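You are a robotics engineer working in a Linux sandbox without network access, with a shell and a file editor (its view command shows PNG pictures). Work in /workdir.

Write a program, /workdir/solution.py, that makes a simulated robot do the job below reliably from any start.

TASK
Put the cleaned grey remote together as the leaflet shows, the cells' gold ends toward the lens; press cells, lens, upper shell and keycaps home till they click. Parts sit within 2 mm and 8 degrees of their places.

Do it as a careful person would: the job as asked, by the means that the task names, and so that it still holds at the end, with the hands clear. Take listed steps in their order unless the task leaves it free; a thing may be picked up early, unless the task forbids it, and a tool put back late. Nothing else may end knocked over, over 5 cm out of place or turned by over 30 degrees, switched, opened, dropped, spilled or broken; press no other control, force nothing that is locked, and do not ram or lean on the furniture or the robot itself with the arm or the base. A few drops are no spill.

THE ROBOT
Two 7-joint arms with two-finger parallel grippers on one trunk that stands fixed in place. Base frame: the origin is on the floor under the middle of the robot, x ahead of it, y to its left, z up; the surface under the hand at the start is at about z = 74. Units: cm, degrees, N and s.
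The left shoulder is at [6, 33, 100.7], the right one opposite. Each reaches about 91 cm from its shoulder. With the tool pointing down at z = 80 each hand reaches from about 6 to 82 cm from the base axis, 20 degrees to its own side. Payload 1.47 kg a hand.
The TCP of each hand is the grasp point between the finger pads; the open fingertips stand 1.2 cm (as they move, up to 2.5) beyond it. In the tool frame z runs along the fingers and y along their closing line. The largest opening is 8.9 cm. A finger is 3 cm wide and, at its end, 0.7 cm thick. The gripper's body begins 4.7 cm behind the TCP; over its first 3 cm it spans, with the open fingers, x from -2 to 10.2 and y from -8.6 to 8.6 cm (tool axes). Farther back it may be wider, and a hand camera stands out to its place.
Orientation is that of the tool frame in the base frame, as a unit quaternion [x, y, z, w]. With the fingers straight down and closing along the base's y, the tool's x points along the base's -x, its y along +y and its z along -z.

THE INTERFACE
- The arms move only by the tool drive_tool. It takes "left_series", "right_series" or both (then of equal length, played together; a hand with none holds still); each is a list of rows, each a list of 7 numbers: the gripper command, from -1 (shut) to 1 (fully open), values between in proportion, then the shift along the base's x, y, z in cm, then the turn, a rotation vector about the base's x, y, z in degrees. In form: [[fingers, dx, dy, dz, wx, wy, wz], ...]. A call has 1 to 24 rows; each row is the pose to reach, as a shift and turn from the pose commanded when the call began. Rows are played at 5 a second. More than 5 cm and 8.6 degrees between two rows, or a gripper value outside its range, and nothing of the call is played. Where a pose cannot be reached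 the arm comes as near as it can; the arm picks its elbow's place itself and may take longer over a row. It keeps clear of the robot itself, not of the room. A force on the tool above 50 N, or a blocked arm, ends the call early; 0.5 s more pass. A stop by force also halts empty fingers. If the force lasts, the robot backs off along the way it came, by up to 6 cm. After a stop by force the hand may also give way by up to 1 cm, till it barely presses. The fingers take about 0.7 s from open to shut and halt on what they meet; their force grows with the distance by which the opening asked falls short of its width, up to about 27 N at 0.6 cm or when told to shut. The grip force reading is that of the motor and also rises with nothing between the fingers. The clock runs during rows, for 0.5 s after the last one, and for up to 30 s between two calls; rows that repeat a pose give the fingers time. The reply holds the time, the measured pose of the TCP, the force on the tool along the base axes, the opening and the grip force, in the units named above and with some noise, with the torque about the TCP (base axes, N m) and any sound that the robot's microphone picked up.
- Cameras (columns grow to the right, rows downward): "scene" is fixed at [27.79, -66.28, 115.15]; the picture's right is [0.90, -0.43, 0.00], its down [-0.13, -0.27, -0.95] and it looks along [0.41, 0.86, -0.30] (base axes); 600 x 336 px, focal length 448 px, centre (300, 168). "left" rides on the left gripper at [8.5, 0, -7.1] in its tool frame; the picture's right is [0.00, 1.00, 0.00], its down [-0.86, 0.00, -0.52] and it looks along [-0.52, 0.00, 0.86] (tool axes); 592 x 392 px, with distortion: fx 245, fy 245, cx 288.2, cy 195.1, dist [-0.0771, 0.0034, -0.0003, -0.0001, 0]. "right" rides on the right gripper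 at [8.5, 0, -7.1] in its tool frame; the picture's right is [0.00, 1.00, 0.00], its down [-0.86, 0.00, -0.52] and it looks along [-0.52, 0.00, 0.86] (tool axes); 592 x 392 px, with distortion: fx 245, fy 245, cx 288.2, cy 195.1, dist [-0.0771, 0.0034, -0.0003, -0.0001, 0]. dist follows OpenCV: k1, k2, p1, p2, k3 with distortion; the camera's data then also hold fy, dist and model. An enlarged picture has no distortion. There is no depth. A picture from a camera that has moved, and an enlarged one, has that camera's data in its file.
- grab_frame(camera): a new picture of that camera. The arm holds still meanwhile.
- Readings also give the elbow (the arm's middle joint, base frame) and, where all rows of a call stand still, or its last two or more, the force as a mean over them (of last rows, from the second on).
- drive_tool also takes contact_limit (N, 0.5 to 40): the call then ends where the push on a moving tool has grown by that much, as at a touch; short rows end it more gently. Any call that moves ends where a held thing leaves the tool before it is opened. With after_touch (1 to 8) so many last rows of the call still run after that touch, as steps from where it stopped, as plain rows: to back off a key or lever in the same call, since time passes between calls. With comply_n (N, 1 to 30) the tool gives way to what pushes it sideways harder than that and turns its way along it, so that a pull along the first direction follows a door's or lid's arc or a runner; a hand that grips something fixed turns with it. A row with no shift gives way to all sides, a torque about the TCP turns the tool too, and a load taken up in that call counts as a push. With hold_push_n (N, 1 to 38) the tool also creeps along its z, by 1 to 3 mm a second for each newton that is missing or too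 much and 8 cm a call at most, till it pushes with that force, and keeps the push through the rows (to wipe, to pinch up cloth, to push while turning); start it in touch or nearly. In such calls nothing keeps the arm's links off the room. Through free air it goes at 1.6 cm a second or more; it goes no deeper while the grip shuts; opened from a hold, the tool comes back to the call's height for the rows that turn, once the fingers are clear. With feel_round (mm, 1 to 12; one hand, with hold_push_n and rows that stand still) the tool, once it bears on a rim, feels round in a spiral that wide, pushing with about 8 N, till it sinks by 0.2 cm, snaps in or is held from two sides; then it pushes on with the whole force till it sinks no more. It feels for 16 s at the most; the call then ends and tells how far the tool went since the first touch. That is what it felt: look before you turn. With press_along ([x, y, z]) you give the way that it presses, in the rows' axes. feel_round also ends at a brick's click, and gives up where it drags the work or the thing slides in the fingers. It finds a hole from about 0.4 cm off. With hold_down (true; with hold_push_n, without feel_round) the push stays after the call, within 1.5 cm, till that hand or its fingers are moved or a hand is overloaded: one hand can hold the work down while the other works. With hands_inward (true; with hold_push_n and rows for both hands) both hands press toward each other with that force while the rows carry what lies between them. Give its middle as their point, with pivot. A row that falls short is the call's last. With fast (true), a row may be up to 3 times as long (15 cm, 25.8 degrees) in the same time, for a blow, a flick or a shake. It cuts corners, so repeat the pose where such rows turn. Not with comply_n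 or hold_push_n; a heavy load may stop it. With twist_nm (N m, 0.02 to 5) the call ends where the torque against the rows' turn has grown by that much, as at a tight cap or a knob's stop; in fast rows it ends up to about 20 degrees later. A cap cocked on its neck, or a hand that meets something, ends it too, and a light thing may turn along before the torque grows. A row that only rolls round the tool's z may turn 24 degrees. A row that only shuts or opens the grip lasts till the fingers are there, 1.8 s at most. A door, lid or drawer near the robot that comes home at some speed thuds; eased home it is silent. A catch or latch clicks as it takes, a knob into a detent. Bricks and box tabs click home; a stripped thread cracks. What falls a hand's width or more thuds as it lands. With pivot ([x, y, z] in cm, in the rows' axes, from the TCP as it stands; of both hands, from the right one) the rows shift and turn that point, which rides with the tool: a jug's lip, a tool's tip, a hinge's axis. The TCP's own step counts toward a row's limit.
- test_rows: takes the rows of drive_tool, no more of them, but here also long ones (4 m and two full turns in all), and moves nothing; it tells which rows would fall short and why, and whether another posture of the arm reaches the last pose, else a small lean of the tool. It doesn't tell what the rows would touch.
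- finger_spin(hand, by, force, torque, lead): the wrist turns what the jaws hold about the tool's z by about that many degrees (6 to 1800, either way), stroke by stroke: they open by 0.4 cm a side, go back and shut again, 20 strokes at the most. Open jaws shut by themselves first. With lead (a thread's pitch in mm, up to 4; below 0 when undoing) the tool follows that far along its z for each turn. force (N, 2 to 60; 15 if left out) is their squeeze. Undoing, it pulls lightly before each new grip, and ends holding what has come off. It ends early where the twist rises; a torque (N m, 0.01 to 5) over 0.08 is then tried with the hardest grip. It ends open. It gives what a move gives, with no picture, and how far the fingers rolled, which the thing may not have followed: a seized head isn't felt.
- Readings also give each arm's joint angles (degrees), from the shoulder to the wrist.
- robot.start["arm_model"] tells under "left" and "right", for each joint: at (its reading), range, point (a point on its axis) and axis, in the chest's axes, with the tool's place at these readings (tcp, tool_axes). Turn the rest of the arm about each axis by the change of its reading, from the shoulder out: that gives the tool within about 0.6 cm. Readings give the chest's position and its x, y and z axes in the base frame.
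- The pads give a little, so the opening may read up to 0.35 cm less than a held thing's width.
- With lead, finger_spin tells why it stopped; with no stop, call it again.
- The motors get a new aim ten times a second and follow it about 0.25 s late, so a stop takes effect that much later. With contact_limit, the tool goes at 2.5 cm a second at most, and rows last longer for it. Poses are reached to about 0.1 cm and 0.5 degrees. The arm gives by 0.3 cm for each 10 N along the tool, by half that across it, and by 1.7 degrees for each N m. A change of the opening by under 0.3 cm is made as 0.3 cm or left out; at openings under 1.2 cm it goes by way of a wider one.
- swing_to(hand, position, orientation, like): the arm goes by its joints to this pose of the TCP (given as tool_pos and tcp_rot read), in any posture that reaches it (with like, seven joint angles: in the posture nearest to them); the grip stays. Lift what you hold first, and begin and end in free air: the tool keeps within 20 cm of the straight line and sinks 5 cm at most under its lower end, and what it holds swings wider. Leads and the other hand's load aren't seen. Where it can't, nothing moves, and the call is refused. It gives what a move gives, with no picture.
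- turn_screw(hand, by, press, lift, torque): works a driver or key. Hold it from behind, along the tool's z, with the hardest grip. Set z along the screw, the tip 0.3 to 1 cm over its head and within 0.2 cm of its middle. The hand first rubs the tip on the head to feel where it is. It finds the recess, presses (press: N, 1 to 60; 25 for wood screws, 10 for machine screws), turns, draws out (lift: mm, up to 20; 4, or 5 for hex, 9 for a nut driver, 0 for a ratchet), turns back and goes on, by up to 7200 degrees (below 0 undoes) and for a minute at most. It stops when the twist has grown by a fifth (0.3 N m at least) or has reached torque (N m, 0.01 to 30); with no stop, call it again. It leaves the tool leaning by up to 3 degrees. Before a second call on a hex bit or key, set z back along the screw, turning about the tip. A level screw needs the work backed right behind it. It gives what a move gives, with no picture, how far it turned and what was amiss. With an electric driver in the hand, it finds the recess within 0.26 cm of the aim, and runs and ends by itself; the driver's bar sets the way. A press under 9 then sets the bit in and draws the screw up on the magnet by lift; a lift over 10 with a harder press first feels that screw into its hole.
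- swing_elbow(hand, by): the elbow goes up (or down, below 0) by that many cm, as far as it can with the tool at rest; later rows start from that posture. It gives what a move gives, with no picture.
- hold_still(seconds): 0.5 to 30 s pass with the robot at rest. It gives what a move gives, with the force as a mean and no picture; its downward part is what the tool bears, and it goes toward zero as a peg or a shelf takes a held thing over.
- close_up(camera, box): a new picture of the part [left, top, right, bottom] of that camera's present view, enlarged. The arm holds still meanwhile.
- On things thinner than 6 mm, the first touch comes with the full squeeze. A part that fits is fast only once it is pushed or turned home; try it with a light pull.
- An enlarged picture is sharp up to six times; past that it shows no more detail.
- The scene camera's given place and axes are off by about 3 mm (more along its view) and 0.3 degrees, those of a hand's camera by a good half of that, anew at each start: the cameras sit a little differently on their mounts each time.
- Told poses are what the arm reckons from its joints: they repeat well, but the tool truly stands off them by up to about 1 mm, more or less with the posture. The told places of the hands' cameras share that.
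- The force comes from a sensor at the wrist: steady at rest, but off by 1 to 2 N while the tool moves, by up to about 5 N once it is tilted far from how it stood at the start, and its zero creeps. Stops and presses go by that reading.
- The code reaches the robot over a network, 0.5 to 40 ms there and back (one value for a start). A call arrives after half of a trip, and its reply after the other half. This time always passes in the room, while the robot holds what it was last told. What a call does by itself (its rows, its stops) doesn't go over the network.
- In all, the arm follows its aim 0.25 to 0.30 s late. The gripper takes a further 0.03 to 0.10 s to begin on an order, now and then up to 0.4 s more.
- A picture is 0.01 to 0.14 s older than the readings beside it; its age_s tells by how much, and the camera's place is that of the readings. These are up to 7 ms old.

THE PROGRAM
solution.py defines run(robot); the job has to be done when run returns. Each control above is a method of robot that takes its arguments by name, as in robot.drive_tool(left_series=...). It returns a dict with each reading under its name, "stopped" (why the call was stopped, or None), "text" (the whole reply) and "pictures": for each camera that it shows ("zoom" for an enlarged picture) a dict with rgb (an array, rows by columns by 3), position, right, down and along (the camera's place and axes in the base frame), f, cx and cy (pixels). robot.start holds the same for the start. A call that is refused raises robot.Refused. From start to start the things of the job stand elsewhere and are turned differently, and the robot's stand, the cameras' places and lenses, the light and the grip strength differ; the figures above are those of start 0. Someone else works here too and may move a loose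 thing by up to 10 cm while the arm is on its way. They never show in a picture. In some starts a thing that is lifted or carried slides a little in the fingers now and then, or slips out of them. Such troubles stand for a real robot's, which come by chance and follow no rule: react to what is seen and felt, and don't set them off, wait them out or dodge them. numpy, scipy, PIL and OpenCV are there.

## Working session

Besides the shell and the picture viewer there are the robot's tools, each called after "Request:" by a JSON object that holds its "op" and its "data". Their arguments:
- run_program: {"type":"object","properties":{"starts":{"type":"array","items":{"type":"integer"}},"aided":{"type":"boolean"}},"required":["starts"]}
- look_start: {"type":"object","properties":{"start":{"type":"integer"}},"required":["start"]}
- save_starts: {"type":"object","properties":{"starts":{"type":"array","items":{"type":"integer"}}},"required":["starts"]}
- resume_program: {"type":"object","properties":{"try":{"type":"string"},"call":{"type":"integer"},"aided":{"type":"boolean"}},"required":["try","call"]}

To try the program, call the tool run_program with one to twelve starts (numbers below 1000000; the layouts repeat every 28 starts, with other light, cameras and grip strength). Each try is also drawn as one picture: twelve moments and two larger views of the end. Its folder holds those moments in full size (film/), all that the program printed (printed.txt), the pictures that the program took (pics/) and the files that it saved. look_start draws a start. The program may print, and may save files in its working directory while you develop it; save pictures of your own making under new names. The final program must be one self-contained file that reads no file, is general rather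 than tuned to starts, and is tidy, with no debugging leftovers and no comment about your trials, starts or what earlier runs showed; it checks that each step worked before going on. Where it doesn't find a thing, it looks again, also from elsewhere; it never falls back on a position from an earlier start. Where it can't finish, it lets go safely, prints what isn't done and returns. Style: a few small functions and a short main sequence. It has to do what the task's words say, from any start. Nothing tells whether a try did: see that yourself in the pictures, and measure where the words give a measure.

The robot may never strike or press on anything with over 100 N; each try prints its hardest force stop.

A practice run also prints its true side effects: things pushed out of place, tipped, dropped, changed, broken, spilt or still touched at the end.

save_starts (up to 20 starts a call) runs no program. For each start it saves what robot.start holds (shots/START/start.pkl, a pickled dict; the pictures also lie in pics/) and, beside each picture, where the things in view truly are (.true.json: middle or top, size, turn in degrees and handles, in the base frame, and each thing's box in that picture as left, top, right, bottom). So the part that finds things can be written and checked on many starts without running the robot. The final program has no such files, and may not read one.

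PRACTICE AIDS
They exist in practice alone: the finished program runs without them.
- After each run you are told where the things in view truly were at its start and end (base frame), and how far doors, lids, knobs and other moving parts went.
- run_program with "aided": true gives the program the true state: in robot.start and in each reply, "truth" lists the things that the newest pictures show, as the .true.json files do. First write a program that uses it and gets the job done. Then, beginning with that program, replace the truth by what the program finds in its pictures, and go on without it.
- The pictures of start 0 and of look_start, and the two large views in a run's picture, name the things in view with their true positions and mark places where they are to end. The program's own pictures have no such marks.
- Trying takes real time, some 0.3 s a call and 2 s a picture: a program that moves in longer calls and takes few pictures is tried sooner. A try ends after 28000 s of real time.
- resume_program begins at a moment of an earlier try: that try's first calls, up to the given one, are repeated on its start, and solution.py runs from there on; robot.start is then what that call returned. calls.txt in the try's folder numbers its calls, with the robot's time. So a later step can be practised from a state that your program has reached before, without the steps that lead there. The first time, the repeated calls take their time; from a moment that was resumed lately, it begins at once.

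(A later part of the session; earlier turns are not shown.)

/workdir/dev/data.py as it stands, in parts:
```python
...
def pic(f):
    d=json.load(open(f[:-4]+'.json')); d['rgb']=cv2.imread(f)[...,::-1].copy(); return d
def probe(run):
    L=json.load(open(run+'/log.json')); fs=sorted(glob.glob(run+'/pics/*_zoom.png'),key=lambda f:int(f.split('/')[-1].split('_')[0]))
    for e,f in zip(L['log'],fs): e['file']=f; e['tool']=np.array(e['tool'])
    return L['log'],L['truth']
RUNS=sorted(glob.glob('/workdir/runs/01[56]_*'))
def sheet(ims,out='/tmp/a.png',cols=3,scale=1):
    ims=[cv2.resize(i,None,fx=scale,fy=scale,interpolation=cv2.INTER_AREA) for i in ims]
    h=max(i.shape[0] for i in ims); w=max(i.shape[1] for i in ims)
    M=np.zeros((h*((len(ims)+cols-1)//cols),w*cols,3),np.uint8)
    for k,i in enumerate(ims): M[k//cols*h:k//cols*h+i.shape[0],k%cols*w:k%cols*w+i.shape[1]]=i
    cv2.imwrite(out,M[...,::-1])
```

View /tmp/a.png

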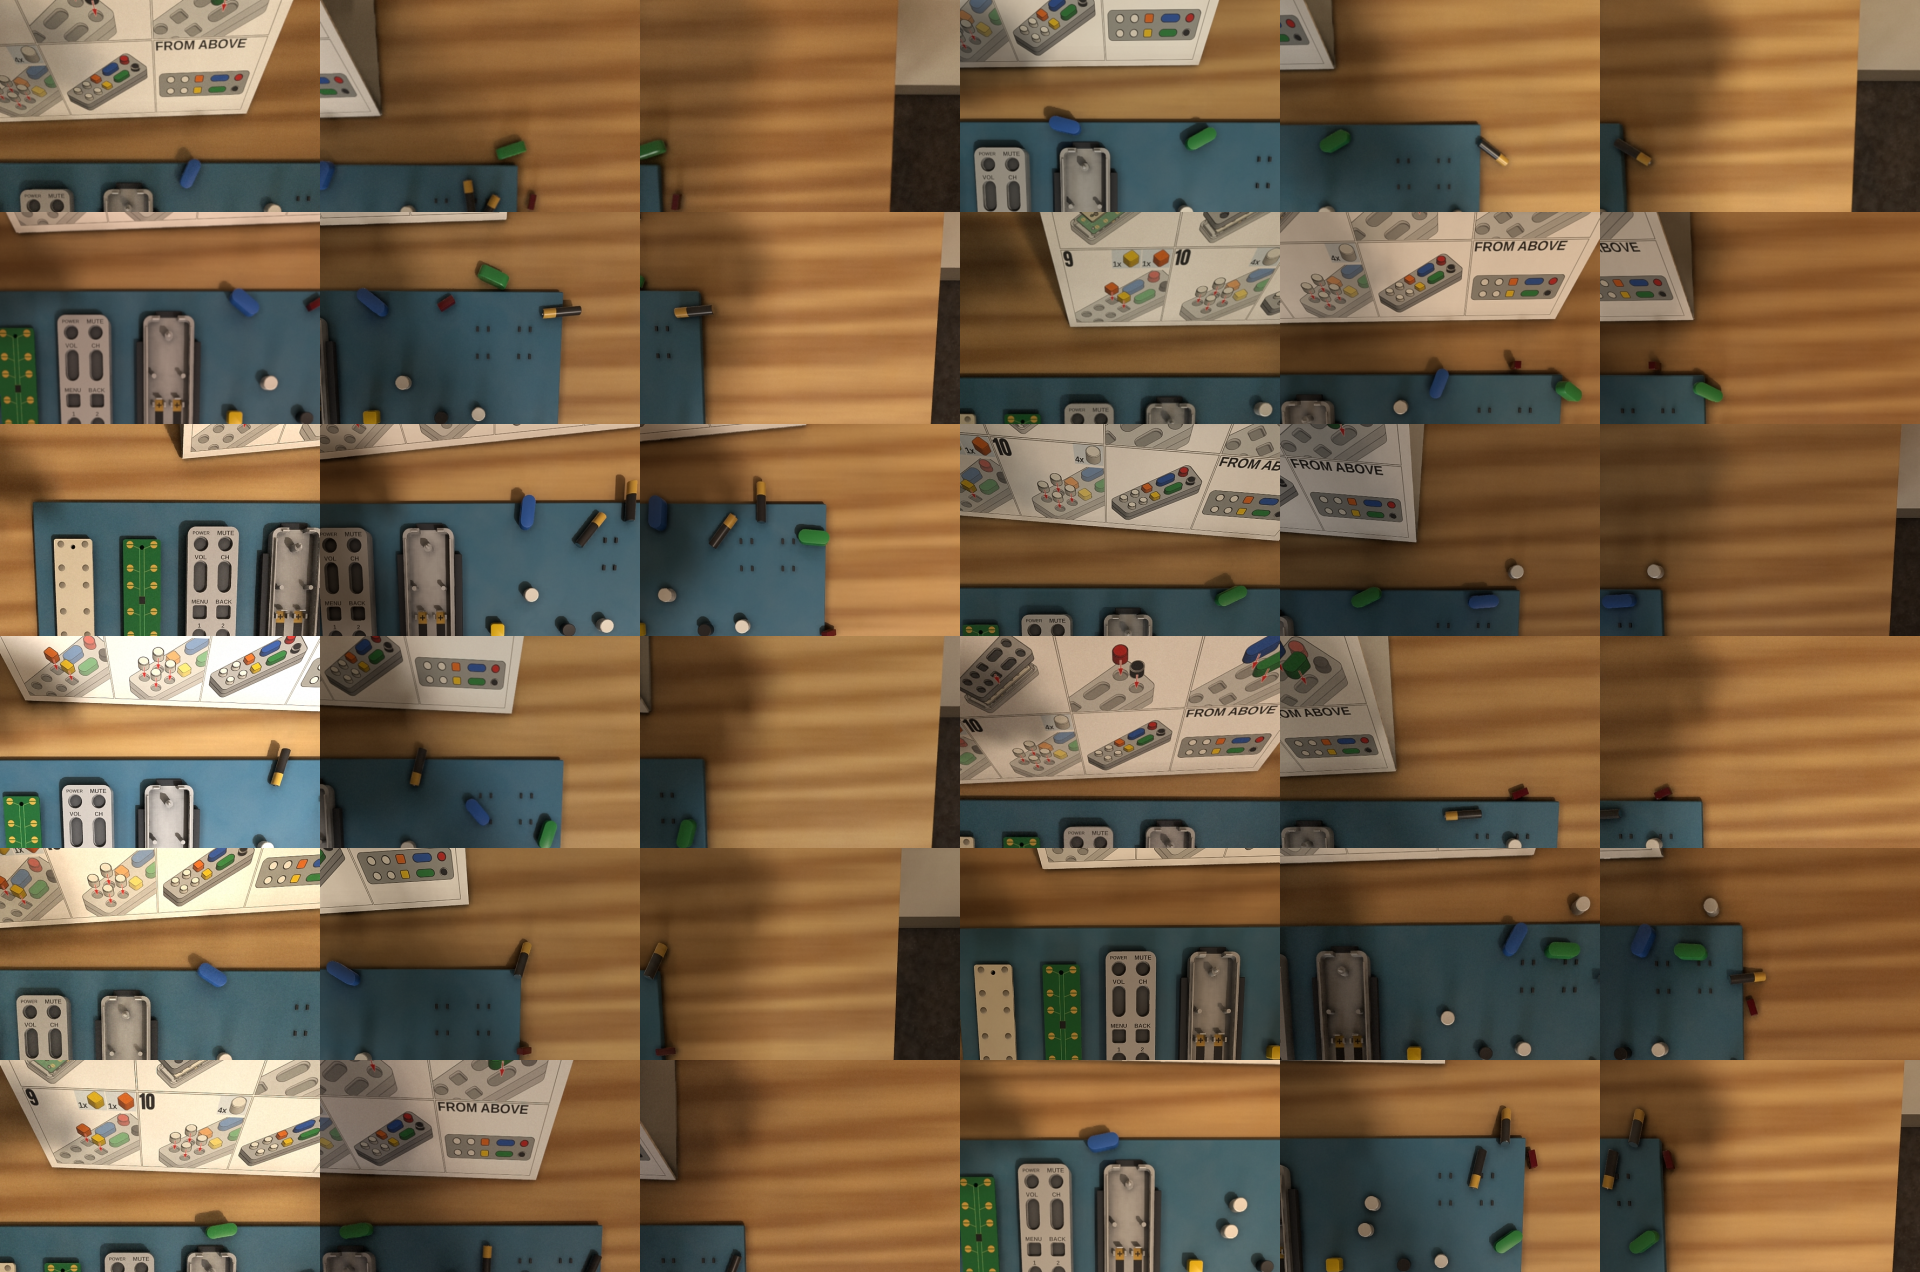

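```bash
cd /workdir && ls -la . src dev runs | head -120 && cat src/1_geom.py src/2_arm.py
```

```text
.:
total 56
drwxr-xr-x  8 agent agent  4096 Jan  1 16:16 .
drwxr-xr-x 22 root  root   4096 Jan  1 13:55 ..
drwxr-xr-x  2 agent agent  4096 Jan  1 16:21 dev
-rw-r--r--  1 agent agent   798 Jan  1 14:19 mont.py
drwxr-xr-x  2 agent agent  4096 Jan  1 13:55 pics
drwxr-xr-x 32 agent agent  4096 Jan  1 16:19 runs
drwxr-xr-x 29 agent agent  4096 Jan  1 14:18 shots
-rw-r--r--  1 agent agent 14590 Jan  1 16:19 solution.py
drwxr-xr-x  2 agent agent  4096 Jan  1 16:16 src
drwxr-xr-x  3 agent agent  4096 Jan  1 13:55 start0
-rw-r--r--  1 agent agent   646 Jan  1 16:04 tab.py

dev:
total 56
drwxr-xr-x 2 agent agent 4096 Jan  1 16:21 .
drwxr-xr-x 8 agent agent 4096 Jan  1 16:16 ..
-rw-r--r-- 1 agent agent 2769 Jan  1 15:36 ba.py
-rw-r--r-- 1 agent agent  837 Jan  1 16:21 data.py
-rw-r--r-- 1 agent agent 4424 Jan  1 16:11 exp_base.py
-rw-r--r-- 1 agent agent 1912 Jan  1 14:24 kin.py
-rw-r--r-- 1 agent agent  741 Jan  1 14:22 kin0.py
-rw-r--r-- 1 agent agent  960 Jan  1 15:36 leaf.py
-rw-r--r-- 1 agent agent 4026 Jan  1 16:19 probe2.py
-rw-r--r-- 1 agent agent 2470 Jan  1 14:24 probe_base.py
-rw-r--r-- 1 agent agent 1353 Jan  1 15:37 t1.py
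-rw-r--r-- 1 agent agent 1644 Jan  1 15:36 tri.py
-rw-r--r-- 1 agent agent 3476 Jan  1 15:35 vis.py

runs:
total 128
drwxr-xr-x 32 agent agent 4096 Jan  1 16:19 .
drwxr-xr-x  8 agent agent 4096 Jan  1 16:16 ..
drwxr-xr-x  3 agent agent 4096 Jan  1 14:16 002_start1
drwxr-xr-x  4 agent agent 4096 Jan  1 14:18 004_start0
drwxr-xr-x  4 agent agent 4096 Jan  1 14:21 005_start5
drwxr-xr-x  4 agent agent 4096 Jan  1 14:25 006_start5
drwxr-xr-x  4 agent agent 4096 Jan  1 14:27 007_start5
drwxr-xr-x  4 agent agent 4096 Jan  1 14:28 008_start15
drwxr-xr-x  4 agent agent 4096 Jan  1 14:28 008_start2
drwxr-xr-x  4 agent agent 4096 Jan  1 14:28 008_start3
drwxr-xr-x  4 agent agent 4096 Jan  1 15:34 009_start5
drwxr-xr-x  4 agent agent 4096 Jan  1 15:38 010_start5
drwxr-xr-x  4 agent agent 4096 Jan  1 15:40 011_start5
drwxr-xr-x  4 agent agent 4096 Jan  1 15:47 012_start5
drwxr-xr-x  4 agent agent 4096 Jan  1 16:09 013_start15
drwxr-xr-x  4 agent agent 4096 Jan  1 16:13 014_start16
drwxr-xr-x  4 agent agent 4096 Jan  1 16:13 014_start22
drwxr-xr-x  4 agent agent 4096 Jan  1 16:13 014_start26
drwxr-xr-x  4 agent agent 4096 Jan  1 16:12 014_start27
drwxr-xr-x  4 agent agent 4096 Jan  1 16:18 015_start30
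drwxr-xr-x  4 agent agent 4096 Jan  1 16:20 016_start31
drwxr-xr-x  4 agent agent 4096 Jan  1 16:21 016_start36
drwxr-xr-x  4 agent agent 4096 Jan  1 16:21 016_start38
drwxr-xr-x  4 agent agent 4096 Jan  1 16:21 016_start39
drwxr-xr-x  4 agent agent 4096 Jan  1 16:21 016_start41
drwxr-xr-x  4 agent agent 4096 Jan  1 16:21 016_start43
drwxr-xr-x  4 agent agent 4096 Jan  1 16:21 016_start45
drwxr-xr-x  4 agent agent 4096 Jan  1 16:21 016_start46
drwxr-xr-x  4 agent agent 4096 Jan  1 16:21 016_start49
drwxr-xr-x  4 agent agent 4096 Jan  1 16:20 016_start51
drwxr-xr-x  4 agent agent 4096 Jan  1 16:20 016_start54
drwxr-xr-x  4 agent agent 4096 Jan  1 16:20 016_start56

src:
total 20
drwxr-xr-x 2 agent agent 4096 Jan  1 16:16 .
drwxr-xr-x 8 agent agent 4096 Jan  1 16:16 ..
-rw-r--r-- 1 agent agent 2621 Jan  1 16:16 1_geom.py
-rw-r--r-- 1 agent agent 7943 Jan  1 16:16 2_arm.py
"""Puts the remote together: cells, lens, board, key mat, upper shell, keycaps.

Lengths are in cm and angles in degrees. A pose is a 4x4 matrix in the base frame.
"""
from itertools import product

import cv2
import numpy as np
from numpy.linalg import inv, norm
from scipy.spatial.transform import Rotation

X, Y, Z = np.eye(3)


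class Trouble(Exception):
    """A step that did not work out."""


# ---------------------------------------------------------------- geometry

def pose(place=(0, 0, 0), rot=np.eye(3)):
    place, rot = np.asarray(place, float), np.asarray(rot)
    out = np.zeros(np.broadcast_shapes(place.shape[:-1], rot.shape[:-2]) + (4, 4))
    out[..., :3, :3], out[..., :3, 3], out[..., 3, 3] = rot, place, 1
    return out


def spin(axis, degrees):
    """Pose, or poses, turned about a unit axis."""
    a = np.radians(degrees)[..., None, None]
    k = np.cross(np.eye(3), axis)
    return pose(rot=np.eye(3) + np.sin(a) * k + (1 - np.cos(a)) * (k @ k))


def put(frame, points):
    """Points of a frame (or of many) in its parent's axes."""
    return np.asarray(points) @ np.swapaxes(frame[..., :3, :3], -1, -2) + frame[..., None, :3, 3]


def unit(v):
    return v / (norm(v, axis=-1, keepdims=True) + 1e-12)


def angle(a, b):
    return np.degrees(np.arccos(np.clip((unit(a) * unit(b)).sum(-1), -1, 1)))


def lattice(*axes):
    return np.array(list(product(*axes)), float)


def ring(length, width, radius, z, centre=(0, 0)):
    """Level rectangle with round corners, counter-clockwise."""
    a = np.radians(np.linspace(0, 90, 9) + np.arange(0, 360, 90)[:, None])
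    corner = np.array([[1, 1], [-1, 1], [-1, -1], [1, -1]]) * [length / 2 - radius, width / 2 - radius]
    xy = corner[:, None] + radius * np.stack([np.cos(a), np.sin(a)], -1) + centre
    return np.c_[xy.reshape(-1, 2), np.full(36, z)]


def disc(diameter, z, centre=(0, 0)):
    return ring(diameter, diameter, diameter / 2, z, centre)


def stations(loop, step):
    """Evenly spaced points round a closed loop, and its direction at each."""
    loop = np.vstack([loop, loop[:1]])
    run = np.r_[0, np.cumsum(norm(np.diff(loop, axis=0), axis=1))]
    n = max(8, int(run[-1] / step))
    s = (np.arange(n) + 0.5) / n * run[-1]
    here, ahead, behind = (np.stack([np.interp(s + d, run, c) for c in loop.T], 1) for d in (0, 0.01, -0.01))
    return here, unit(ahead - behind)


def fill(image, points, value):
    """Paints the convex hull of the points, given in pixels."""
    hull = cv2.convexHull(np.round(np.clip(points, -1e5, 1e5) * 16).astype(np.int32))
    cv2.fillConvexPoly(image, hull, value, cv2.LINE_8, 4)


# ---------------------------------------------------------------- arms and hands

SHOULDER = {'left': np.array([6, 33, 100.7]), 'right': np.array([6, -33, 100.7])}
MIRROR = {'left': np.array([-1, 1, -1, 1, -1, 1, -1]), 'right': np.ones(7)}
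UPPER_ARM, FOREARM, WRIST = np.array([[5.25, 0, 29.3], [-7.75, 0, 34.25], [-7.6, 0, 24.68]])
JOINT_LOW = np.array([-175, -116, -175, 23, -175, -95, -175])
JOINT_HIGH = np.array([175, 118, 175, 181, 175, 178, 175])
DOWN = spin(X, 180)                     # fingers down, camera on the far side
CAMERA = np.array([8.5, 0, -7.1])       # in the tool frame, as is BODY
BODY = np.vstack([
    lattice([-2, 2], [-8.6, 0, 8.6], [-4.7]), lattice([-1.5, 1.5], [-6.5, 6.5], [-2]),
    lattice([-3.8, 3.8], [-5.3, 5.3], [-10, -15, -22]), lattice([-5.6], [-2.5, 2.5], [-8.3, -12.3]),
    lattice([7, 10.3], [-2.3, 2.3], [-5.5]), lattice([12.6], [-2.3, 2.3], [-8, -11])])
WIDE = 8.88


def tip(opening):
    """How far the fingertips stand beyond the TCP."""
    return np.sqrt(5.5 ** 2 - ((opening - 1.8) / 2) ** 2) - 3


def finger_blocks(opening):
    """Corners of the convex pieces of both fingers: pads, plates, ribs and links."""
    y, z = opening / 2, tip(opening)
    a = np.radians([0, 30, 60, 90])
    edge = np.r_[np.c_[1.2 + 0.3 * np.sin(a), z - 0.3 + 0.3 * np.cos(a)], [[1.5, z - 3.8]]]
    plate = np.array([[s * x, y + t, h] for x, h in edge for s in (1, -1) for t in (0.2, 0.65)])
    pad = lattice([-1.4, 1.4], [y, y + 0.2], [z - 3.7, z - 0.1])
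    rib = lattice([-0.75, 0.75], [y + 0.65, y + 1.3], [z - 3.8, z - 0.85])
    link = np.r_[lattice([-1.6, 1.6], [y, y + 2.3], [z - 3.4]), lattice([-2, 2], [0.7 * y, y + 5], [-4.7])]
    return [block * [1, s, 1] for block in (pad, plate, rib, link) for s in (1, -1)]


def finger_points(width, slack):
    """Points on the fingers' lower side as they shut on a width from `slack` farther out each."""
    y, z = width / 2, tip(width)
    edge = [(x, z) for x in np.linspace(0.08, 1.2, 8)] + [(1.41, z - 0.09)]
    edge += [(1.5, z - h) for h in (0.3, 0.6, 0.9, 1.3, 1.8, 2.5, 3.8)]
    points = [(x, y + t, h) for x, h in edge for t in np.linspace(0.12, 0.65 + slack, 4)]
    points += list(product((0, 0.38, 0.75), y + slack + np.array([0.85, 1.07, 1.3]), [z - 0.85]))
    points += list(product([1.6], [y + 0.3, y + 2.3], [z - 3.5]))
    return np.vstack([np.array(points) * [a, b, 1] for a in (1, -1) for b in (1, -1)])


def tool_at(side, joints):
    """Tool poses for rows of joint angles."""
    q = (joints * MIRROR[side]).T
    elbow = pose(SHOULDER[side]) @ spin(Z, q[0]) @ spin(Y, q[1]) @ spin(Z, q[2]) @ pose(UPPER_ARM)
    wrist = elbow @ spin(Y, q[3]) @ pose(FOREARM) @ spin(Z, q[4]) @ spin(Y, q[5])
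    return wrist @ pose(WRIST) @ spin(Z, q[6] + 180)


def postures(side, tools):
    """The most natural joint angles for each tool pose, and their strain (inf: out of reach)."""
    def direction(v):
        return np.degrees(np.arctan2(v[..., 0], v[..., 2]))

    flange = tools[:, None] @ spin(Z, 180)
    t = np.einsum('nji,nj->ni', flange[:, 0, :3, :3], tools[:, :3, 3] - SHOULDER[side])[:, None]
    q5 = np.array([0, -20, 20, -45, 45.]) + np.zeros((len(tools), 1))
    arm = np.zeros(q5.shape + (3,))
    a, b = norm(UPPER_ARM), norm(FOREARM)
    for _ in range(5):
        y = -np.sin(np.radians(q5)) * arm[..., 0]
        square = t[..., 0] ** 2 + t[..., 1] ** 2 - y ** 2
        x = -np.sqrt(np.maximum(square, 0))
        span = np.stack([x, y, t[..., 2] + 0 * x], -1) - WRIST
        bend = np.degrees(np.arccos(np.clip(((span ** 2).sum(-1) - a * a - b * b) / (2 * a * b), -1, 1)))
        q4 = direction(UPPER_ARM) - direction(FOREARM) + bend
        arm = spin(Y, -q4)[..., :3, :3] @ UPPER_ARM + FOREARM
    q7 = np.degrees(np.arctan2(y, x) - np.arctan2(t[..., 1], t[..., 0]))
    q6 = np.degrees(np.arctan2(np.cos(np.radians(q5)) * arm[..., 0], arm[..., 2])) - direction(span)
    r = flange @ spin(Z, -q7) @ spin(Y, -q6) @ spin(Z, -q5) @ spin(Y, -q4)
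    lean = np.where(r[..., 2, 0] > 0, -1, 1)
    q1, q2, q3 = np.degrees([np.arctan2(lean * r[..., 1, 2], lean * r[..., 0, 2]),
                             lean * np.arccos(np.clip(r[..., 2, 2], -1, 1)),
                             np.arctan2(lean * r[..., 2, 1], -lean * r[..., 2, 0])])
    q = (np.stack([q1, q2, q3, q4, q5, q6, q7], -1) * MIRROR[side] + 180) % 360 - 180
    room = np.minimum(q - JOINT_LOW, JOINT_HIGH - q).min(-1)
    wrist = tools[:, None, 2, 3] - (flange @ spin(Z, -q7))[..., 2, :3] @ WRIST
    strain = (abs(q3) + abs(q5)) / 60 + abs(q[..., 6]) / 300 + np.maximum(0, 35 - room) / 12
    strain += np.maximum(0, 12 - abs(q[..., 5])) / 12
    strain[(room < 14) | (square < 1) | (abs(q3) > 70) | (wrist < TABLE + 7)] = np.inf
    best = np.arange(len(q)), strain.argmin(1)
    return q[best], strain[best]


def heading(side, point):
    """Direction from a shoulder to a point, seen from above."""
    d = point - SHOULDER[side]
    return np.degrees(np.arctan2(d[..., 1], d[..., 0]))


class Arm:
    def __init__(self, robot, side):
        self.robot, self.side = robot, side
        self.mount = np.zeros(3)        # how far the camera sits from its told place, in the tool frame
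        self.clicked = False
        self.read(robot.start)
        self.command = min(1.0, self.opening / WIDE * 2 - 1)

    def read(self, reply):
        side = self.side
        self.tool = pose(reply[side + '_tool_pos'], Rotation.from_quat(reply[side + '_tcp_rot']).as_matrix())
        self.joints = np.array(reply[side + '_joint angles'])
        self.force = np.array(reply[side + '_contact_force'])
        self.opening = reply[side + '_opening']
        self.stopped = reply.get('stopped')
        self.clicked |= any(word in str(reply.get('heard')) for word in ('snap', 'click'))

    def shift(self, by, turn=(0, 0, 0), step=3.0, rest=0, **options):
        """A straight move from the commanded pose."""
        n = int(np.clip(np.ceil(max(norm(by) / step, norm(turn) / 7)), 1, 24 - rest))
        rows = [[self.command, *(np.r_[by, turn] * min(k / n, 1)).tolist()] for k in range(1, n + rest + 1)]
        self.read(self.robot.drive_tool(**{self.side + '_series': rows}, **options))

    def line(self, goal, **options):
        """A straight move that makes up the way from the measured pose to the goal."""
        turn = Rotation.from_matrix(goal[:3, :3] @ self.tool[:3, :3].T).as_rotvec(degrees=True)
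        self.shift(goal[:3, 3] - self.tool[:3, 3], turn, **options)

    def grip(self, opening):
        command = float(np.clip(opening / WIDE * 2 - 1, -1, 1))
        if command != self.command:
            self.command = command
            self.shift([0, 0, 0], rest=1)

    def swing(self, goal, joints):
        for _ in range(3):
            self.read(self.robot.swing_to(
                hand=self.side, position=goal[:3, 3].tolist(), like=joints.tolist(),
                orientation=Rotation.from_matrix(goal[:3, :3]).as_quat().tolist()))
            if norm(self.tool[:3, 3] - goal[:3, 3]) < 0.5:
                return
        raise Trouble(f'the {self.side} arm is held up')

    def snap(self, point, span):
        """A close-up of a point that takes in `span` cm above and below it."""
        x, y, z = put(inv(self.tool), [point])[0] - CAMERA
        depth = -0.517 * x + 0.856 * z
        uv = np.array([y, -0.856 * x - 0.517 * z]) / depth
        lens = self.robot.start['pictures'][self.side]
        size = np.array(lens['rgb'].shape[1::-1])
        half = size / 2 * np.clip(2 * lens['f'] * span / depth * np.sqrt(1 + uv @ uv) / size[1], 1 / 6, 0.8)
        middle = [lens['cx'], lens['cy']] + lens['f'] * uv * (1 + lens.get('dist', [0])[0] * uv @ uv)
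        middle = np.clip(middle, half + 0.1, size - half - 0.1)
        reply = self.robot.close_up(camera=self.side, box=[*(middle - half).tolist(), *(middle + half).tolist()])
        return View(reply['pictures']['zoom'], self.tool, self.opening, self.mount)
```

```bash
cd /workdir && cat dev/probe2.py dev/data.py && cat dev/vis.py
```

```text
TABLE=74.0
import json
class View:
    def __init__(s,pic,tool,opening,mount): s.eye=np.array(pic['position'])
class Relief:
    CORNER, CELL = np.array([10, -75]), 0.05
    def __init__(self, blocks):
        self.height = np.full((3000, 2000), TABLE, np.float32)
        for block in sorted(blocks, key=lambda b: b[:, 2].max()):
            fill(self.height, (block[:, :2] - self.CORNER) / self.CELL, block[:, 2].max())
    def gap(self, frames, points):
        p = put(frames, points)
        i = np.clip(((p[..., :2] - self.CORNER) / self.CELL + 0.5).astype(int), 0, np.array(self.height.shape[::-1]) - 1)
        return (p[..., 2] - self.height[i[..., 1], i[..., 0]]).min(-1)
def hand(arm): return np.vstack([BODY,*finger_blocks(arm.opening)[2:4]])
def travel(arm,goal,relief):
    for lift in (0,4,9,15):
        ends=np.array([pose(unit(SHOULDER[arm.side]+30*Z-t[:3,3])*lift)@t for t in (arm.tool,goal)])
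        q,strain=postures(arm.side,ends)
        if not lift: q[0],strain[0]=arm.joints,0
        if np.isinf(strain).any(): continue
        gaps=relief.gap(tool_at(arm.side,np.linspace(q[0],q[1],25)),hand(arm))
        if gaps.min()>min(1.5,gaps[0]-0.2,gaps[-1]-0.2): break
    if lift: arm.line(ends[0])
    arm.swing(ends[1],q[1])
    if lift: arm.line(goal)
def viewpoints(arm,point,distance,earlier,relief):
    yaw,tilt,back,aside=lattice([0,-45,45,-90,90],[0,15,30],[2,20] if distance<20 else [12],[0,-20,20,-35,35] if distance<20 else [0,-15,15]).T
    frames=spin(Z,heading(arm.side,point))@spin(Y,-tilt)@spin(Z,yaw)@DOWN
    sight=(frames@spin(Y,-back)@spin(X,aside))[:,:3,2]
    tools=pose(point-distance*sight)@frames@pose(-CAMERA)
    q,cost=postures(arm.side,tools)
    cost=cost+abs(q-arm.joints).max(1)/150+abs(angle(sight,-Z)-(38 if distance<20 else 22))/15
    for e in earlier: cost=cost+np.maximum(0,(65 if distance<20 else 40)-angle(sight,point-e))/10
    cost[relief.gap(tools,hand(arm))<2]=np.inf
    return cost.min(),tools[cost.argmin()]
def run(robot):
    arms={s:Arm(robot,s) for s in SHOULDER}; LOG=[]
    T=robot.start['truth']; u=[t for t in T if t['name'].startswith('upper')][0]['centre']; x0,y0=u[0],u[1]-9.8
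    relief=Relief([lattice([x0-13,x0+12],[-60,60],[77])]+[lattice([x0+13.2+k*0.56,x0+30],[-70,70],[75+k]) for k in range(26)])
    park={s:pose([36,45*g,102])@DOWN for s,g in (('left',1),('right',-1))}; now=[None]
    def use(side):
        if now[0]!=side:
            o='left' if side=='right' else 'right'; travel(arms[o],park[o],relief); now[0]=side
        return arms[side]
    orig=robot.close_up; last={}
    def snap(a,point,span,tag):
        v=a.snap(np.array(point,float),span); LOG.append(dict(tag=tag,side=a.side,tool=a.tool.tolist(),opening=a.opening,point=list(map(float,point)))); return v
    for side,ys in (('left',(33,11)),('right',(-11,-33))):
        a=use(side)
        for k,(y,(x,tilt)) in enumerate(zip(np.repeat(ys,2),((53,15),(68,25),(68,25),(53,15)))):
            g=pose([x,y,106])@spin(Y,-tilt)@DOWN@pose(-CAMERA); travel(a,g,relief)
            snap(a,put(g,[CAMERA+33*np.array([-0.21,0,0.98])])[0],11.5,'survey')
            if k in (0,3):
                a.grip(2.4 if k==0 else 4.4); snap(a,put(a.tool,[[1,0,1]])[0],2.6,'fingers')
    seen=set(); todo=[dict(name='lower',centre=[x0,y0,75.9])]
    for t in T:
        key=(t['name'],tuple(t['centre']))
        if key in seen: continue
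        seen.add(key)
        if 'white' in t['name'] and t['yaw']==-90 and abs(t['centre'][0]-x0-1.2)>0.2: continue
        todo.append(t)
    for t in sorted(todo,key=lambda t:t['centre'][1]):
        p=np.array(t['centre']); big=t['name'].split()[-1] in ('lower','shell','board','mat'); eyes=[]
        for k in range(2):
            opts={s:viewpoints(arms[s],p,28 if big else 15,eyes,relief) for s in arms}
            side=min(opts,key=lambda s:opts[s][0]+2*(s!=now[0])); a=use(side)
            travel(a,opts[side][1],relief); eyes.append(snap(a,p,10 if big else 2.6,t['name']).eye)
    json.dump(dict(log=LOG,truth=T),open('log.json','w'))
import json,glob,cv2,numpy as np
def pic(f):
    d=json.load(open(f[:-4]+'.json')); d['rgb']=cv2.imread(f)[...,::-1].copy(); return d
def probe(run):
    L=json.load(open(run+'/log.json')); fs=sorted(glob.glob(run+'/pics/*_zoom.png'),key=lambda f:int(f.split('/')[-1].split('_')[0]))
    for e,f in zip(L['log'],fs): e['file']=f; e['tool']=np.array(e['tool'])
    return L['log'],L['truth']
RUNS=sorted(glob.glob('/workdir/runs/01[56]_*'))
def sheet(ims,out='/tmp/a.png',cols=3,scale=1):
    ims=[cv2.resize(i,None,fx=scale,fy=scale,interpolation=cv2.INTER_AREA) for i in ims]
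    h=max(i.shape[0] for i in ims); w=max(i.shape[1] for i in ims)
    M=np.zeros((h*((len(ims)+cols-1)//cols),w*cols,3),np.uint8)
    for k,i in enumerate(ims): M[k//cols*h:k//cols*h+i.shape[0],k%cols*w:k%cols*w+i.shape[1]]=i
    cv2.imwrite(out,M[...,::-1])
import numpy as np, cv2, pickle
from scipy.spatial.transform import Rotation as R
np.set_printoptions(precision=3,suppress=True,linewidth=170)
def pose(p=(0,0,0),rot=np.eye(3)):
    T=np.eye(4); T[:3,:3]=rot; T[:3,3]=p; return T
def turn(w): return R.from_rotvec(w,degrees=True).as_matrix()
def put(T,P): return np.asarray(P)@T[:3,:3].T+T[:3,3]
inv=np.linalg.inv
class View:
    def __init__(s,pic,tool,fix=np.eye(4)):
        s.rgb=pic['rgb']; s.img=cv2.GaussianBlur(pic['rgb'].astype(np.float32),(0,0),0.8)
        s.told=pose(pic['position'],np.array([pic['right'],pic['down'],pic['along']]).T); s.tool=tool
        s.f=pic['f']; s.c=np.array([pic['cx'],pic['cy']]); s.setfix(fix)
    def setfix(s,fix,shift=(0,0,0)):
        s.cam=pose(shift)@s.tool@fix@inv(s.tool)@s.told; s.eye=s.cam[:3,3]
    def project(s,P):
        q=(np.asarray(P)-s.eye)@s.cam[:3,:3]
        return q[...,:2]/q[...,2:]*s.f+s.c
    def ray(s,uv):
        q=(np.asarray(uv,float)-s.c)/s.f
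        return np.concatenate([q,np.ones_like(q[...,:1])],-1)@s.cam[:3,:3].T
    def at(s,uv,z):
        d=s.ray(uv); return s.eye+d*((z-s.eye[2])/d[...,2:])
def load(run):
    out=[]
    for tag,h,pic,st in pickle.load(open(f'/workdir/runs/{run}/log.pkl','rb')):
        v=View(pic,pose(st[h+'_tool_pos'],R.from_quat(st[h+'_tcp_rot']).as_matrix())); v.tag=tag; v.st=st; v.hand=h; out.append(v)
    return out
def rrect(l,w,r,z=0,c=(0,0),step=0.15):
    pts=[]
    for k,(sx,sy) in enumerate(((1,1),(-1,1),(-1,-1),(1,-1))):
        a=np.radians(np.linspace(90*k,90*k+90,13))
        pts.append(np.c_[sx*(l/2-r)+r*np.cos(a),sy*(w/2-r)+r*np.sin(a)])
    return np.c_[np.vstack(pts)+c,np.full(52,z)]
def along(loop,n):
    loop=np.vstack([loop,loop[:1]]); d=np.r_[0,np.cumsum(np.linalg.norm(np.diff(loop,axis=0),axis=1))]
    s=(np.arange(n)+.5)/n*d[-1]
    f=lambda s:np.stack([np.interp(s,d,loop[:,k]) for k in range(3)],-1)
    return f(s),f(s+0.01)-f(s-0.01)
def edges(v,P,T,reach):
    uv=v.project(P); t=v.project(P+0.1*T)-uv; t/=np.linalg.norm(t,axis=1)[:,None]+1e-9; n=np.c_[t[:,1],-t[:,0]]
    s=np.arange(-reach-2,reach+2.1,0.5)
    g=(uv[:,None]+s[:,None]*n[:,None]).astype(np.float32)
    prof=sum(cv2.remap(v.img,g+(k*t[:,None]).astype(np.float32),None,cv2.INTER_LINEAR,borderMode=cv2.BORDER_REPLICATE) for k in (-2,0,2))/3
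    G=np.linalg.norm(prof[:,4:]-prof[:,:-4],axis=2); s=s[2:-2]
    k=np.clip(np.argmax(G*np.exp(-0.5*(s/reach)**2),1),1,len(s)-2); i=np.arange(len(k))
    for _ in range(2): k=np.clip(k+np.sign(G[i,k+1]-G[i,k-1]).astype(int)*(np.maximum(G[i,k+1],G[i,k-1])>G[i,k]),1,len(s)-2)
    a,b,c=G[i,k-1],G[i,k],G[i,k+1]
    off=s[k]+0.5*np.clip(0.5*(a-c)/np.minimum(a-2*b+c,-1e-6),-1,1)
    h,w=v.img.shape[:2]
    ok=(uv>4).all(1)&(uv<[w-5,h-5]).all(1)&(b>6)&(b>=a)&(b>=c)
    return uv+off[:,None]*n,n,ok,b
def draw(v,loops,scale=1,col=(0,255,255),pts=None):
    im=cv2.resize(np.clip(255*(v.rgb/255.)**0.7,0,255).astype(np.uint8),None,fx=scale,fy=scale,interpolation=cv2.INTER_CUBIC)
    for L in loops:
        uv=(v.project(L)+0.5)*scale-0.5
        if np.abs(uv).max()<1e5: cv2.polylines(im,[np.round(uv*16).astype(np.int32)],True,col,1,cv2.LINE_AA,4)
    return im
def sheet(ims,out,cols=3):
    from PIL import Image
    h=max(i.shape[0] for i in ims); w=max(i.shape[1] for i in ims)
    M=np.zeros((h*((len(ims)+cols-1)//cols),w*cols,3),np.uint8)
    for k,i in enumerate(ims): M[k//cols*h:k//cols*h+i.shape[0],k%cols*w:k%cols*w+i.shape[1]]=i
    Image.fromarray(M).save(out)
```

```bash
cd /workdir && cat > /tmp/s.py <<'E'
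import sys; sys.path.insert(0,'dev')
from data import *
L,T=probe(RUNS[1])
for e in L: print(e['tag'],e['side'],e['file'].split('/')[-1],np.round(e['point'],1))
for t in T: print(t)
print(pic(L[0]['file'])['rgb'].shape, {k:v for k,v in pic(L[0]['file']).items() if k!='rgb'})
sheet([pic(e['file'])['rgb'] for e in L if e['tag']=='survey'],cols=3)
E
python3 /tmp/s.py
```

```text
survey left 004_zoom.png [54.7 33.  73. ]
fingers left 006_zoom.png [47.9 33.  96.2]
survey left 008_zoom.png [75.4 33.  73.8]
survey left 010_zoom.png [75.4 11.  73.8]
survey left 013_zoom.png [54.7 11.  73. ]
fingers left 015_zoom.png [47.9 11.  96.2]
survey right 019_zoom.png [ 54.7 -11.   73. ]
fingers right 021_zoom.png [ 47.8 -11.   96.3]
survey right 023_zoom.png [ 75.4 -11.   73.8]
survey right 026_zoom.png [ 75.4 -33.   73.8]
survey right 028_zoom.png [ 54.7 -33.   73. ]
fingers right 030_zoom.png [ 47.8 -33.   96.3]
dark red lens right 033_zoom.png [ 64.4 -17.9  74.4]
dark red lens right 035_zoom.png [ 64.4 -17.9  74.4]
long green keycap right 037_zoom.png [ 70.8 -15.1  74.7]
long green keycap right 039_zoom.png [ 70.8 -15.1  74.7]
black and gold cell right 041_zoom.png [ 63.4 -12.4  75.4]
black and gold cell right 044_zoom.png [ 63.4 -12.4  75.4]
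black and gold cell right 046_zoom.png [ 65.  -10.1  75.4]
black and gold cell right 048_zoom.png [ 65.  -10.1  75.4]
square orange keycap right 053_zoom.png [49.  -6.  75.5]
square orange keycap right 055_zoom.png [49.  -6.  75.5]
round white keycap right 057_zoom.png [63.2 -2.5 75.5]
round white keycap right 060_zoom.png [63.2 -2.5 75.5]
round black keycap right 062_zoom.png [54.  -1.5 75.5]
round black keycap right 067_zoom.png [54.  -1.5 75.5]
round red keycap right 071_zoom.png [49.   2.5 75.5]
round red keycap right 073_zoom.png [49.   2.5 75.5]
round white keycap right 078_zoom.png [58.2  3.  75.5]
round white keycap right 080_zoom.png [58.2  3.  75.5]
square yellow keycap right 083_zoom.png [54.   7.  75.5]
square yellow keycap right 088_zoom.png [54.   7.  75.5]
long blue keycap right 092_zoom.png [67.7  7.6 75.5]
long blue keycap right 095_zoom.png [67.7  7.6 75.5]
lower right 097_zoom.png [57.  15.  75.9]
lower right 099_zoom.png [57.  15.  75.9]
upper remote shell right 101_zoom.png [57.  24.8 75.6]
upper remote shell right 104_zoom.png [57.  24.8 75.6]
green circuit board right 106_zoom.png [57.  33.  75.7]
green circuit board right 108_zoom.png [57.  33.  75.7]
cream key mat right 110_zoom.png [57.  41.  75.7]
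cream key mat right 113_zoom.png [57.  41.  75.7]
{'name': 'green circuit board', 'centre': [57.0, 33.0, 75.7], 'size': [4.4, 15.0, 0.2], 'yaw': -90.0, 'tilt': 0, 'foot_top_z': [75.6, 75.8]}
{'name': 'cream key mat', 'centre': [57.0, 41.0, 75.7], 'size': [4.4, 15.0, 0.3], 'yaw': -90.0, 'tilt': 0, 'foot_top_z': [75.6, 75.9]}
{'name': 'black and gold cell', 'centre': [65.0, -10.1, 75.4], 'size': [1.0, 4.4, 1.0], 'yaw': -83.0, 'tilt': 90, 'foot_top_z': [74.9, 75.9]}
{'name': 'black and gold cell', 'centre': [63.4, -12.4, 75.4], 'size': [1.0, 4.4, 1.0], 'yaw': -118.0, 'tilt': 52, 'foot_top_z': [74.7, 76.1]}
{'name': 'dark red lens', 'centre': [64.4, -17.9, 74.4], 'size': [2.0, 0.8, 0.9], 'yaw': 170.0, 'tilt': 180, 'foot_top_z': [74.0, 74.9]}
{'name': 'upper remote shell', 'centre': [57.0, 24.8, 75.6], 'size': [5.8, 17.6, 1.5], 'yaw': -90.0, 'tilt': 0, 'foot_top_z': [74.9, 76.4]}
{'name': 'round red keycap', 'centre': [49.0, 2.5, 75.5], 'size': [1.6, 1.6, 1.3], 'yaw': -90.0, 'tilt': 0, 'foot_top_z': [74.9, 76.2]}
{'name': 'round black keycap', 'centre': [54.0, -1.5, 75.5], 'size': [1.6, 1.6, 1.3], 'yaw': -90.0, 'tilt': 0, 'foot_top_z': [74.9, 76.2]}
{'name': 'long blue keycap', 'centre': [67.7, 7.6, 75.5], 'size': [1.5, 3.6, 1.3], 'yaw': 65.0, 'tilt': 0, 'foot_top_z': [74.9, 76.2]}
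{'name': 'long green keycap', 'centre': [70.8, -15.1, 74.7], 'size': [1.5, 3.6, 1.3], 'yaw': 61.0, 'tilt': 90, 'foot_top_z': [74.0, 75.5]}
{'name': 'square orange keycap', 'centre': [49.0, -6.0, 75.5], 'size': [1.6, 1.6, 1.3], 'yaw': -90.0, 'tilt': 0, 'foot_top_z': [74.9, 76.2]}
{'name': 'square yellow keycap', 'centre': [54.0, 7.0, 75.5], 'size': [1.6, 1.6, 1.3], 'yaw': -90.0, 'tilt': 0, 'foot_top_z': [74.9, 76.2]}
{'name': 'round white keycap', 'centre': [49.0, 7.0, 75.5], 'size': [1.6, 1.6, 1.3], 'yaw': -90.0, 'tilt': 0, 'foot_top_z': [74.9, 76.2]}
{'name': 'round white keycap', 'centre': [58.2, 3.0, 75.5], 'size': [1.6, 1.6, 1.3], 'yaw': -90.0, 'tilt': 0, 'foot_top_z': [74.9, 76.2]}
{'name': 'round white keycap', 'centre': [54.5, -6.0, 75.5], 'size': [1.6, 1.6, 1.3], 'yaw': -90.0, 'tilt': 0, 'foot_top_z': [74.9, 76.2]}
{'name': 'round white keycap', 'centre': [63.2, -2.5, 75.5], 'size': [1.6, 1.6, 1.3], 'yaw': 79.0, 'tilt': 0, 'foot_top_z': [74.9, 76.2]}
(393, 592, 3) {'position': [53.09, 33.0, 105.88], 'right': [0.0008, -1.0, -0.0028], 'down': [-0.9598, -0.0016, 0.2808], 'along': [-0.2808, 0.0025, -0.9598], 'f': 464.0, 'cx': 295.3, 'cy': 369.3, 'age_s': 0.128}
```

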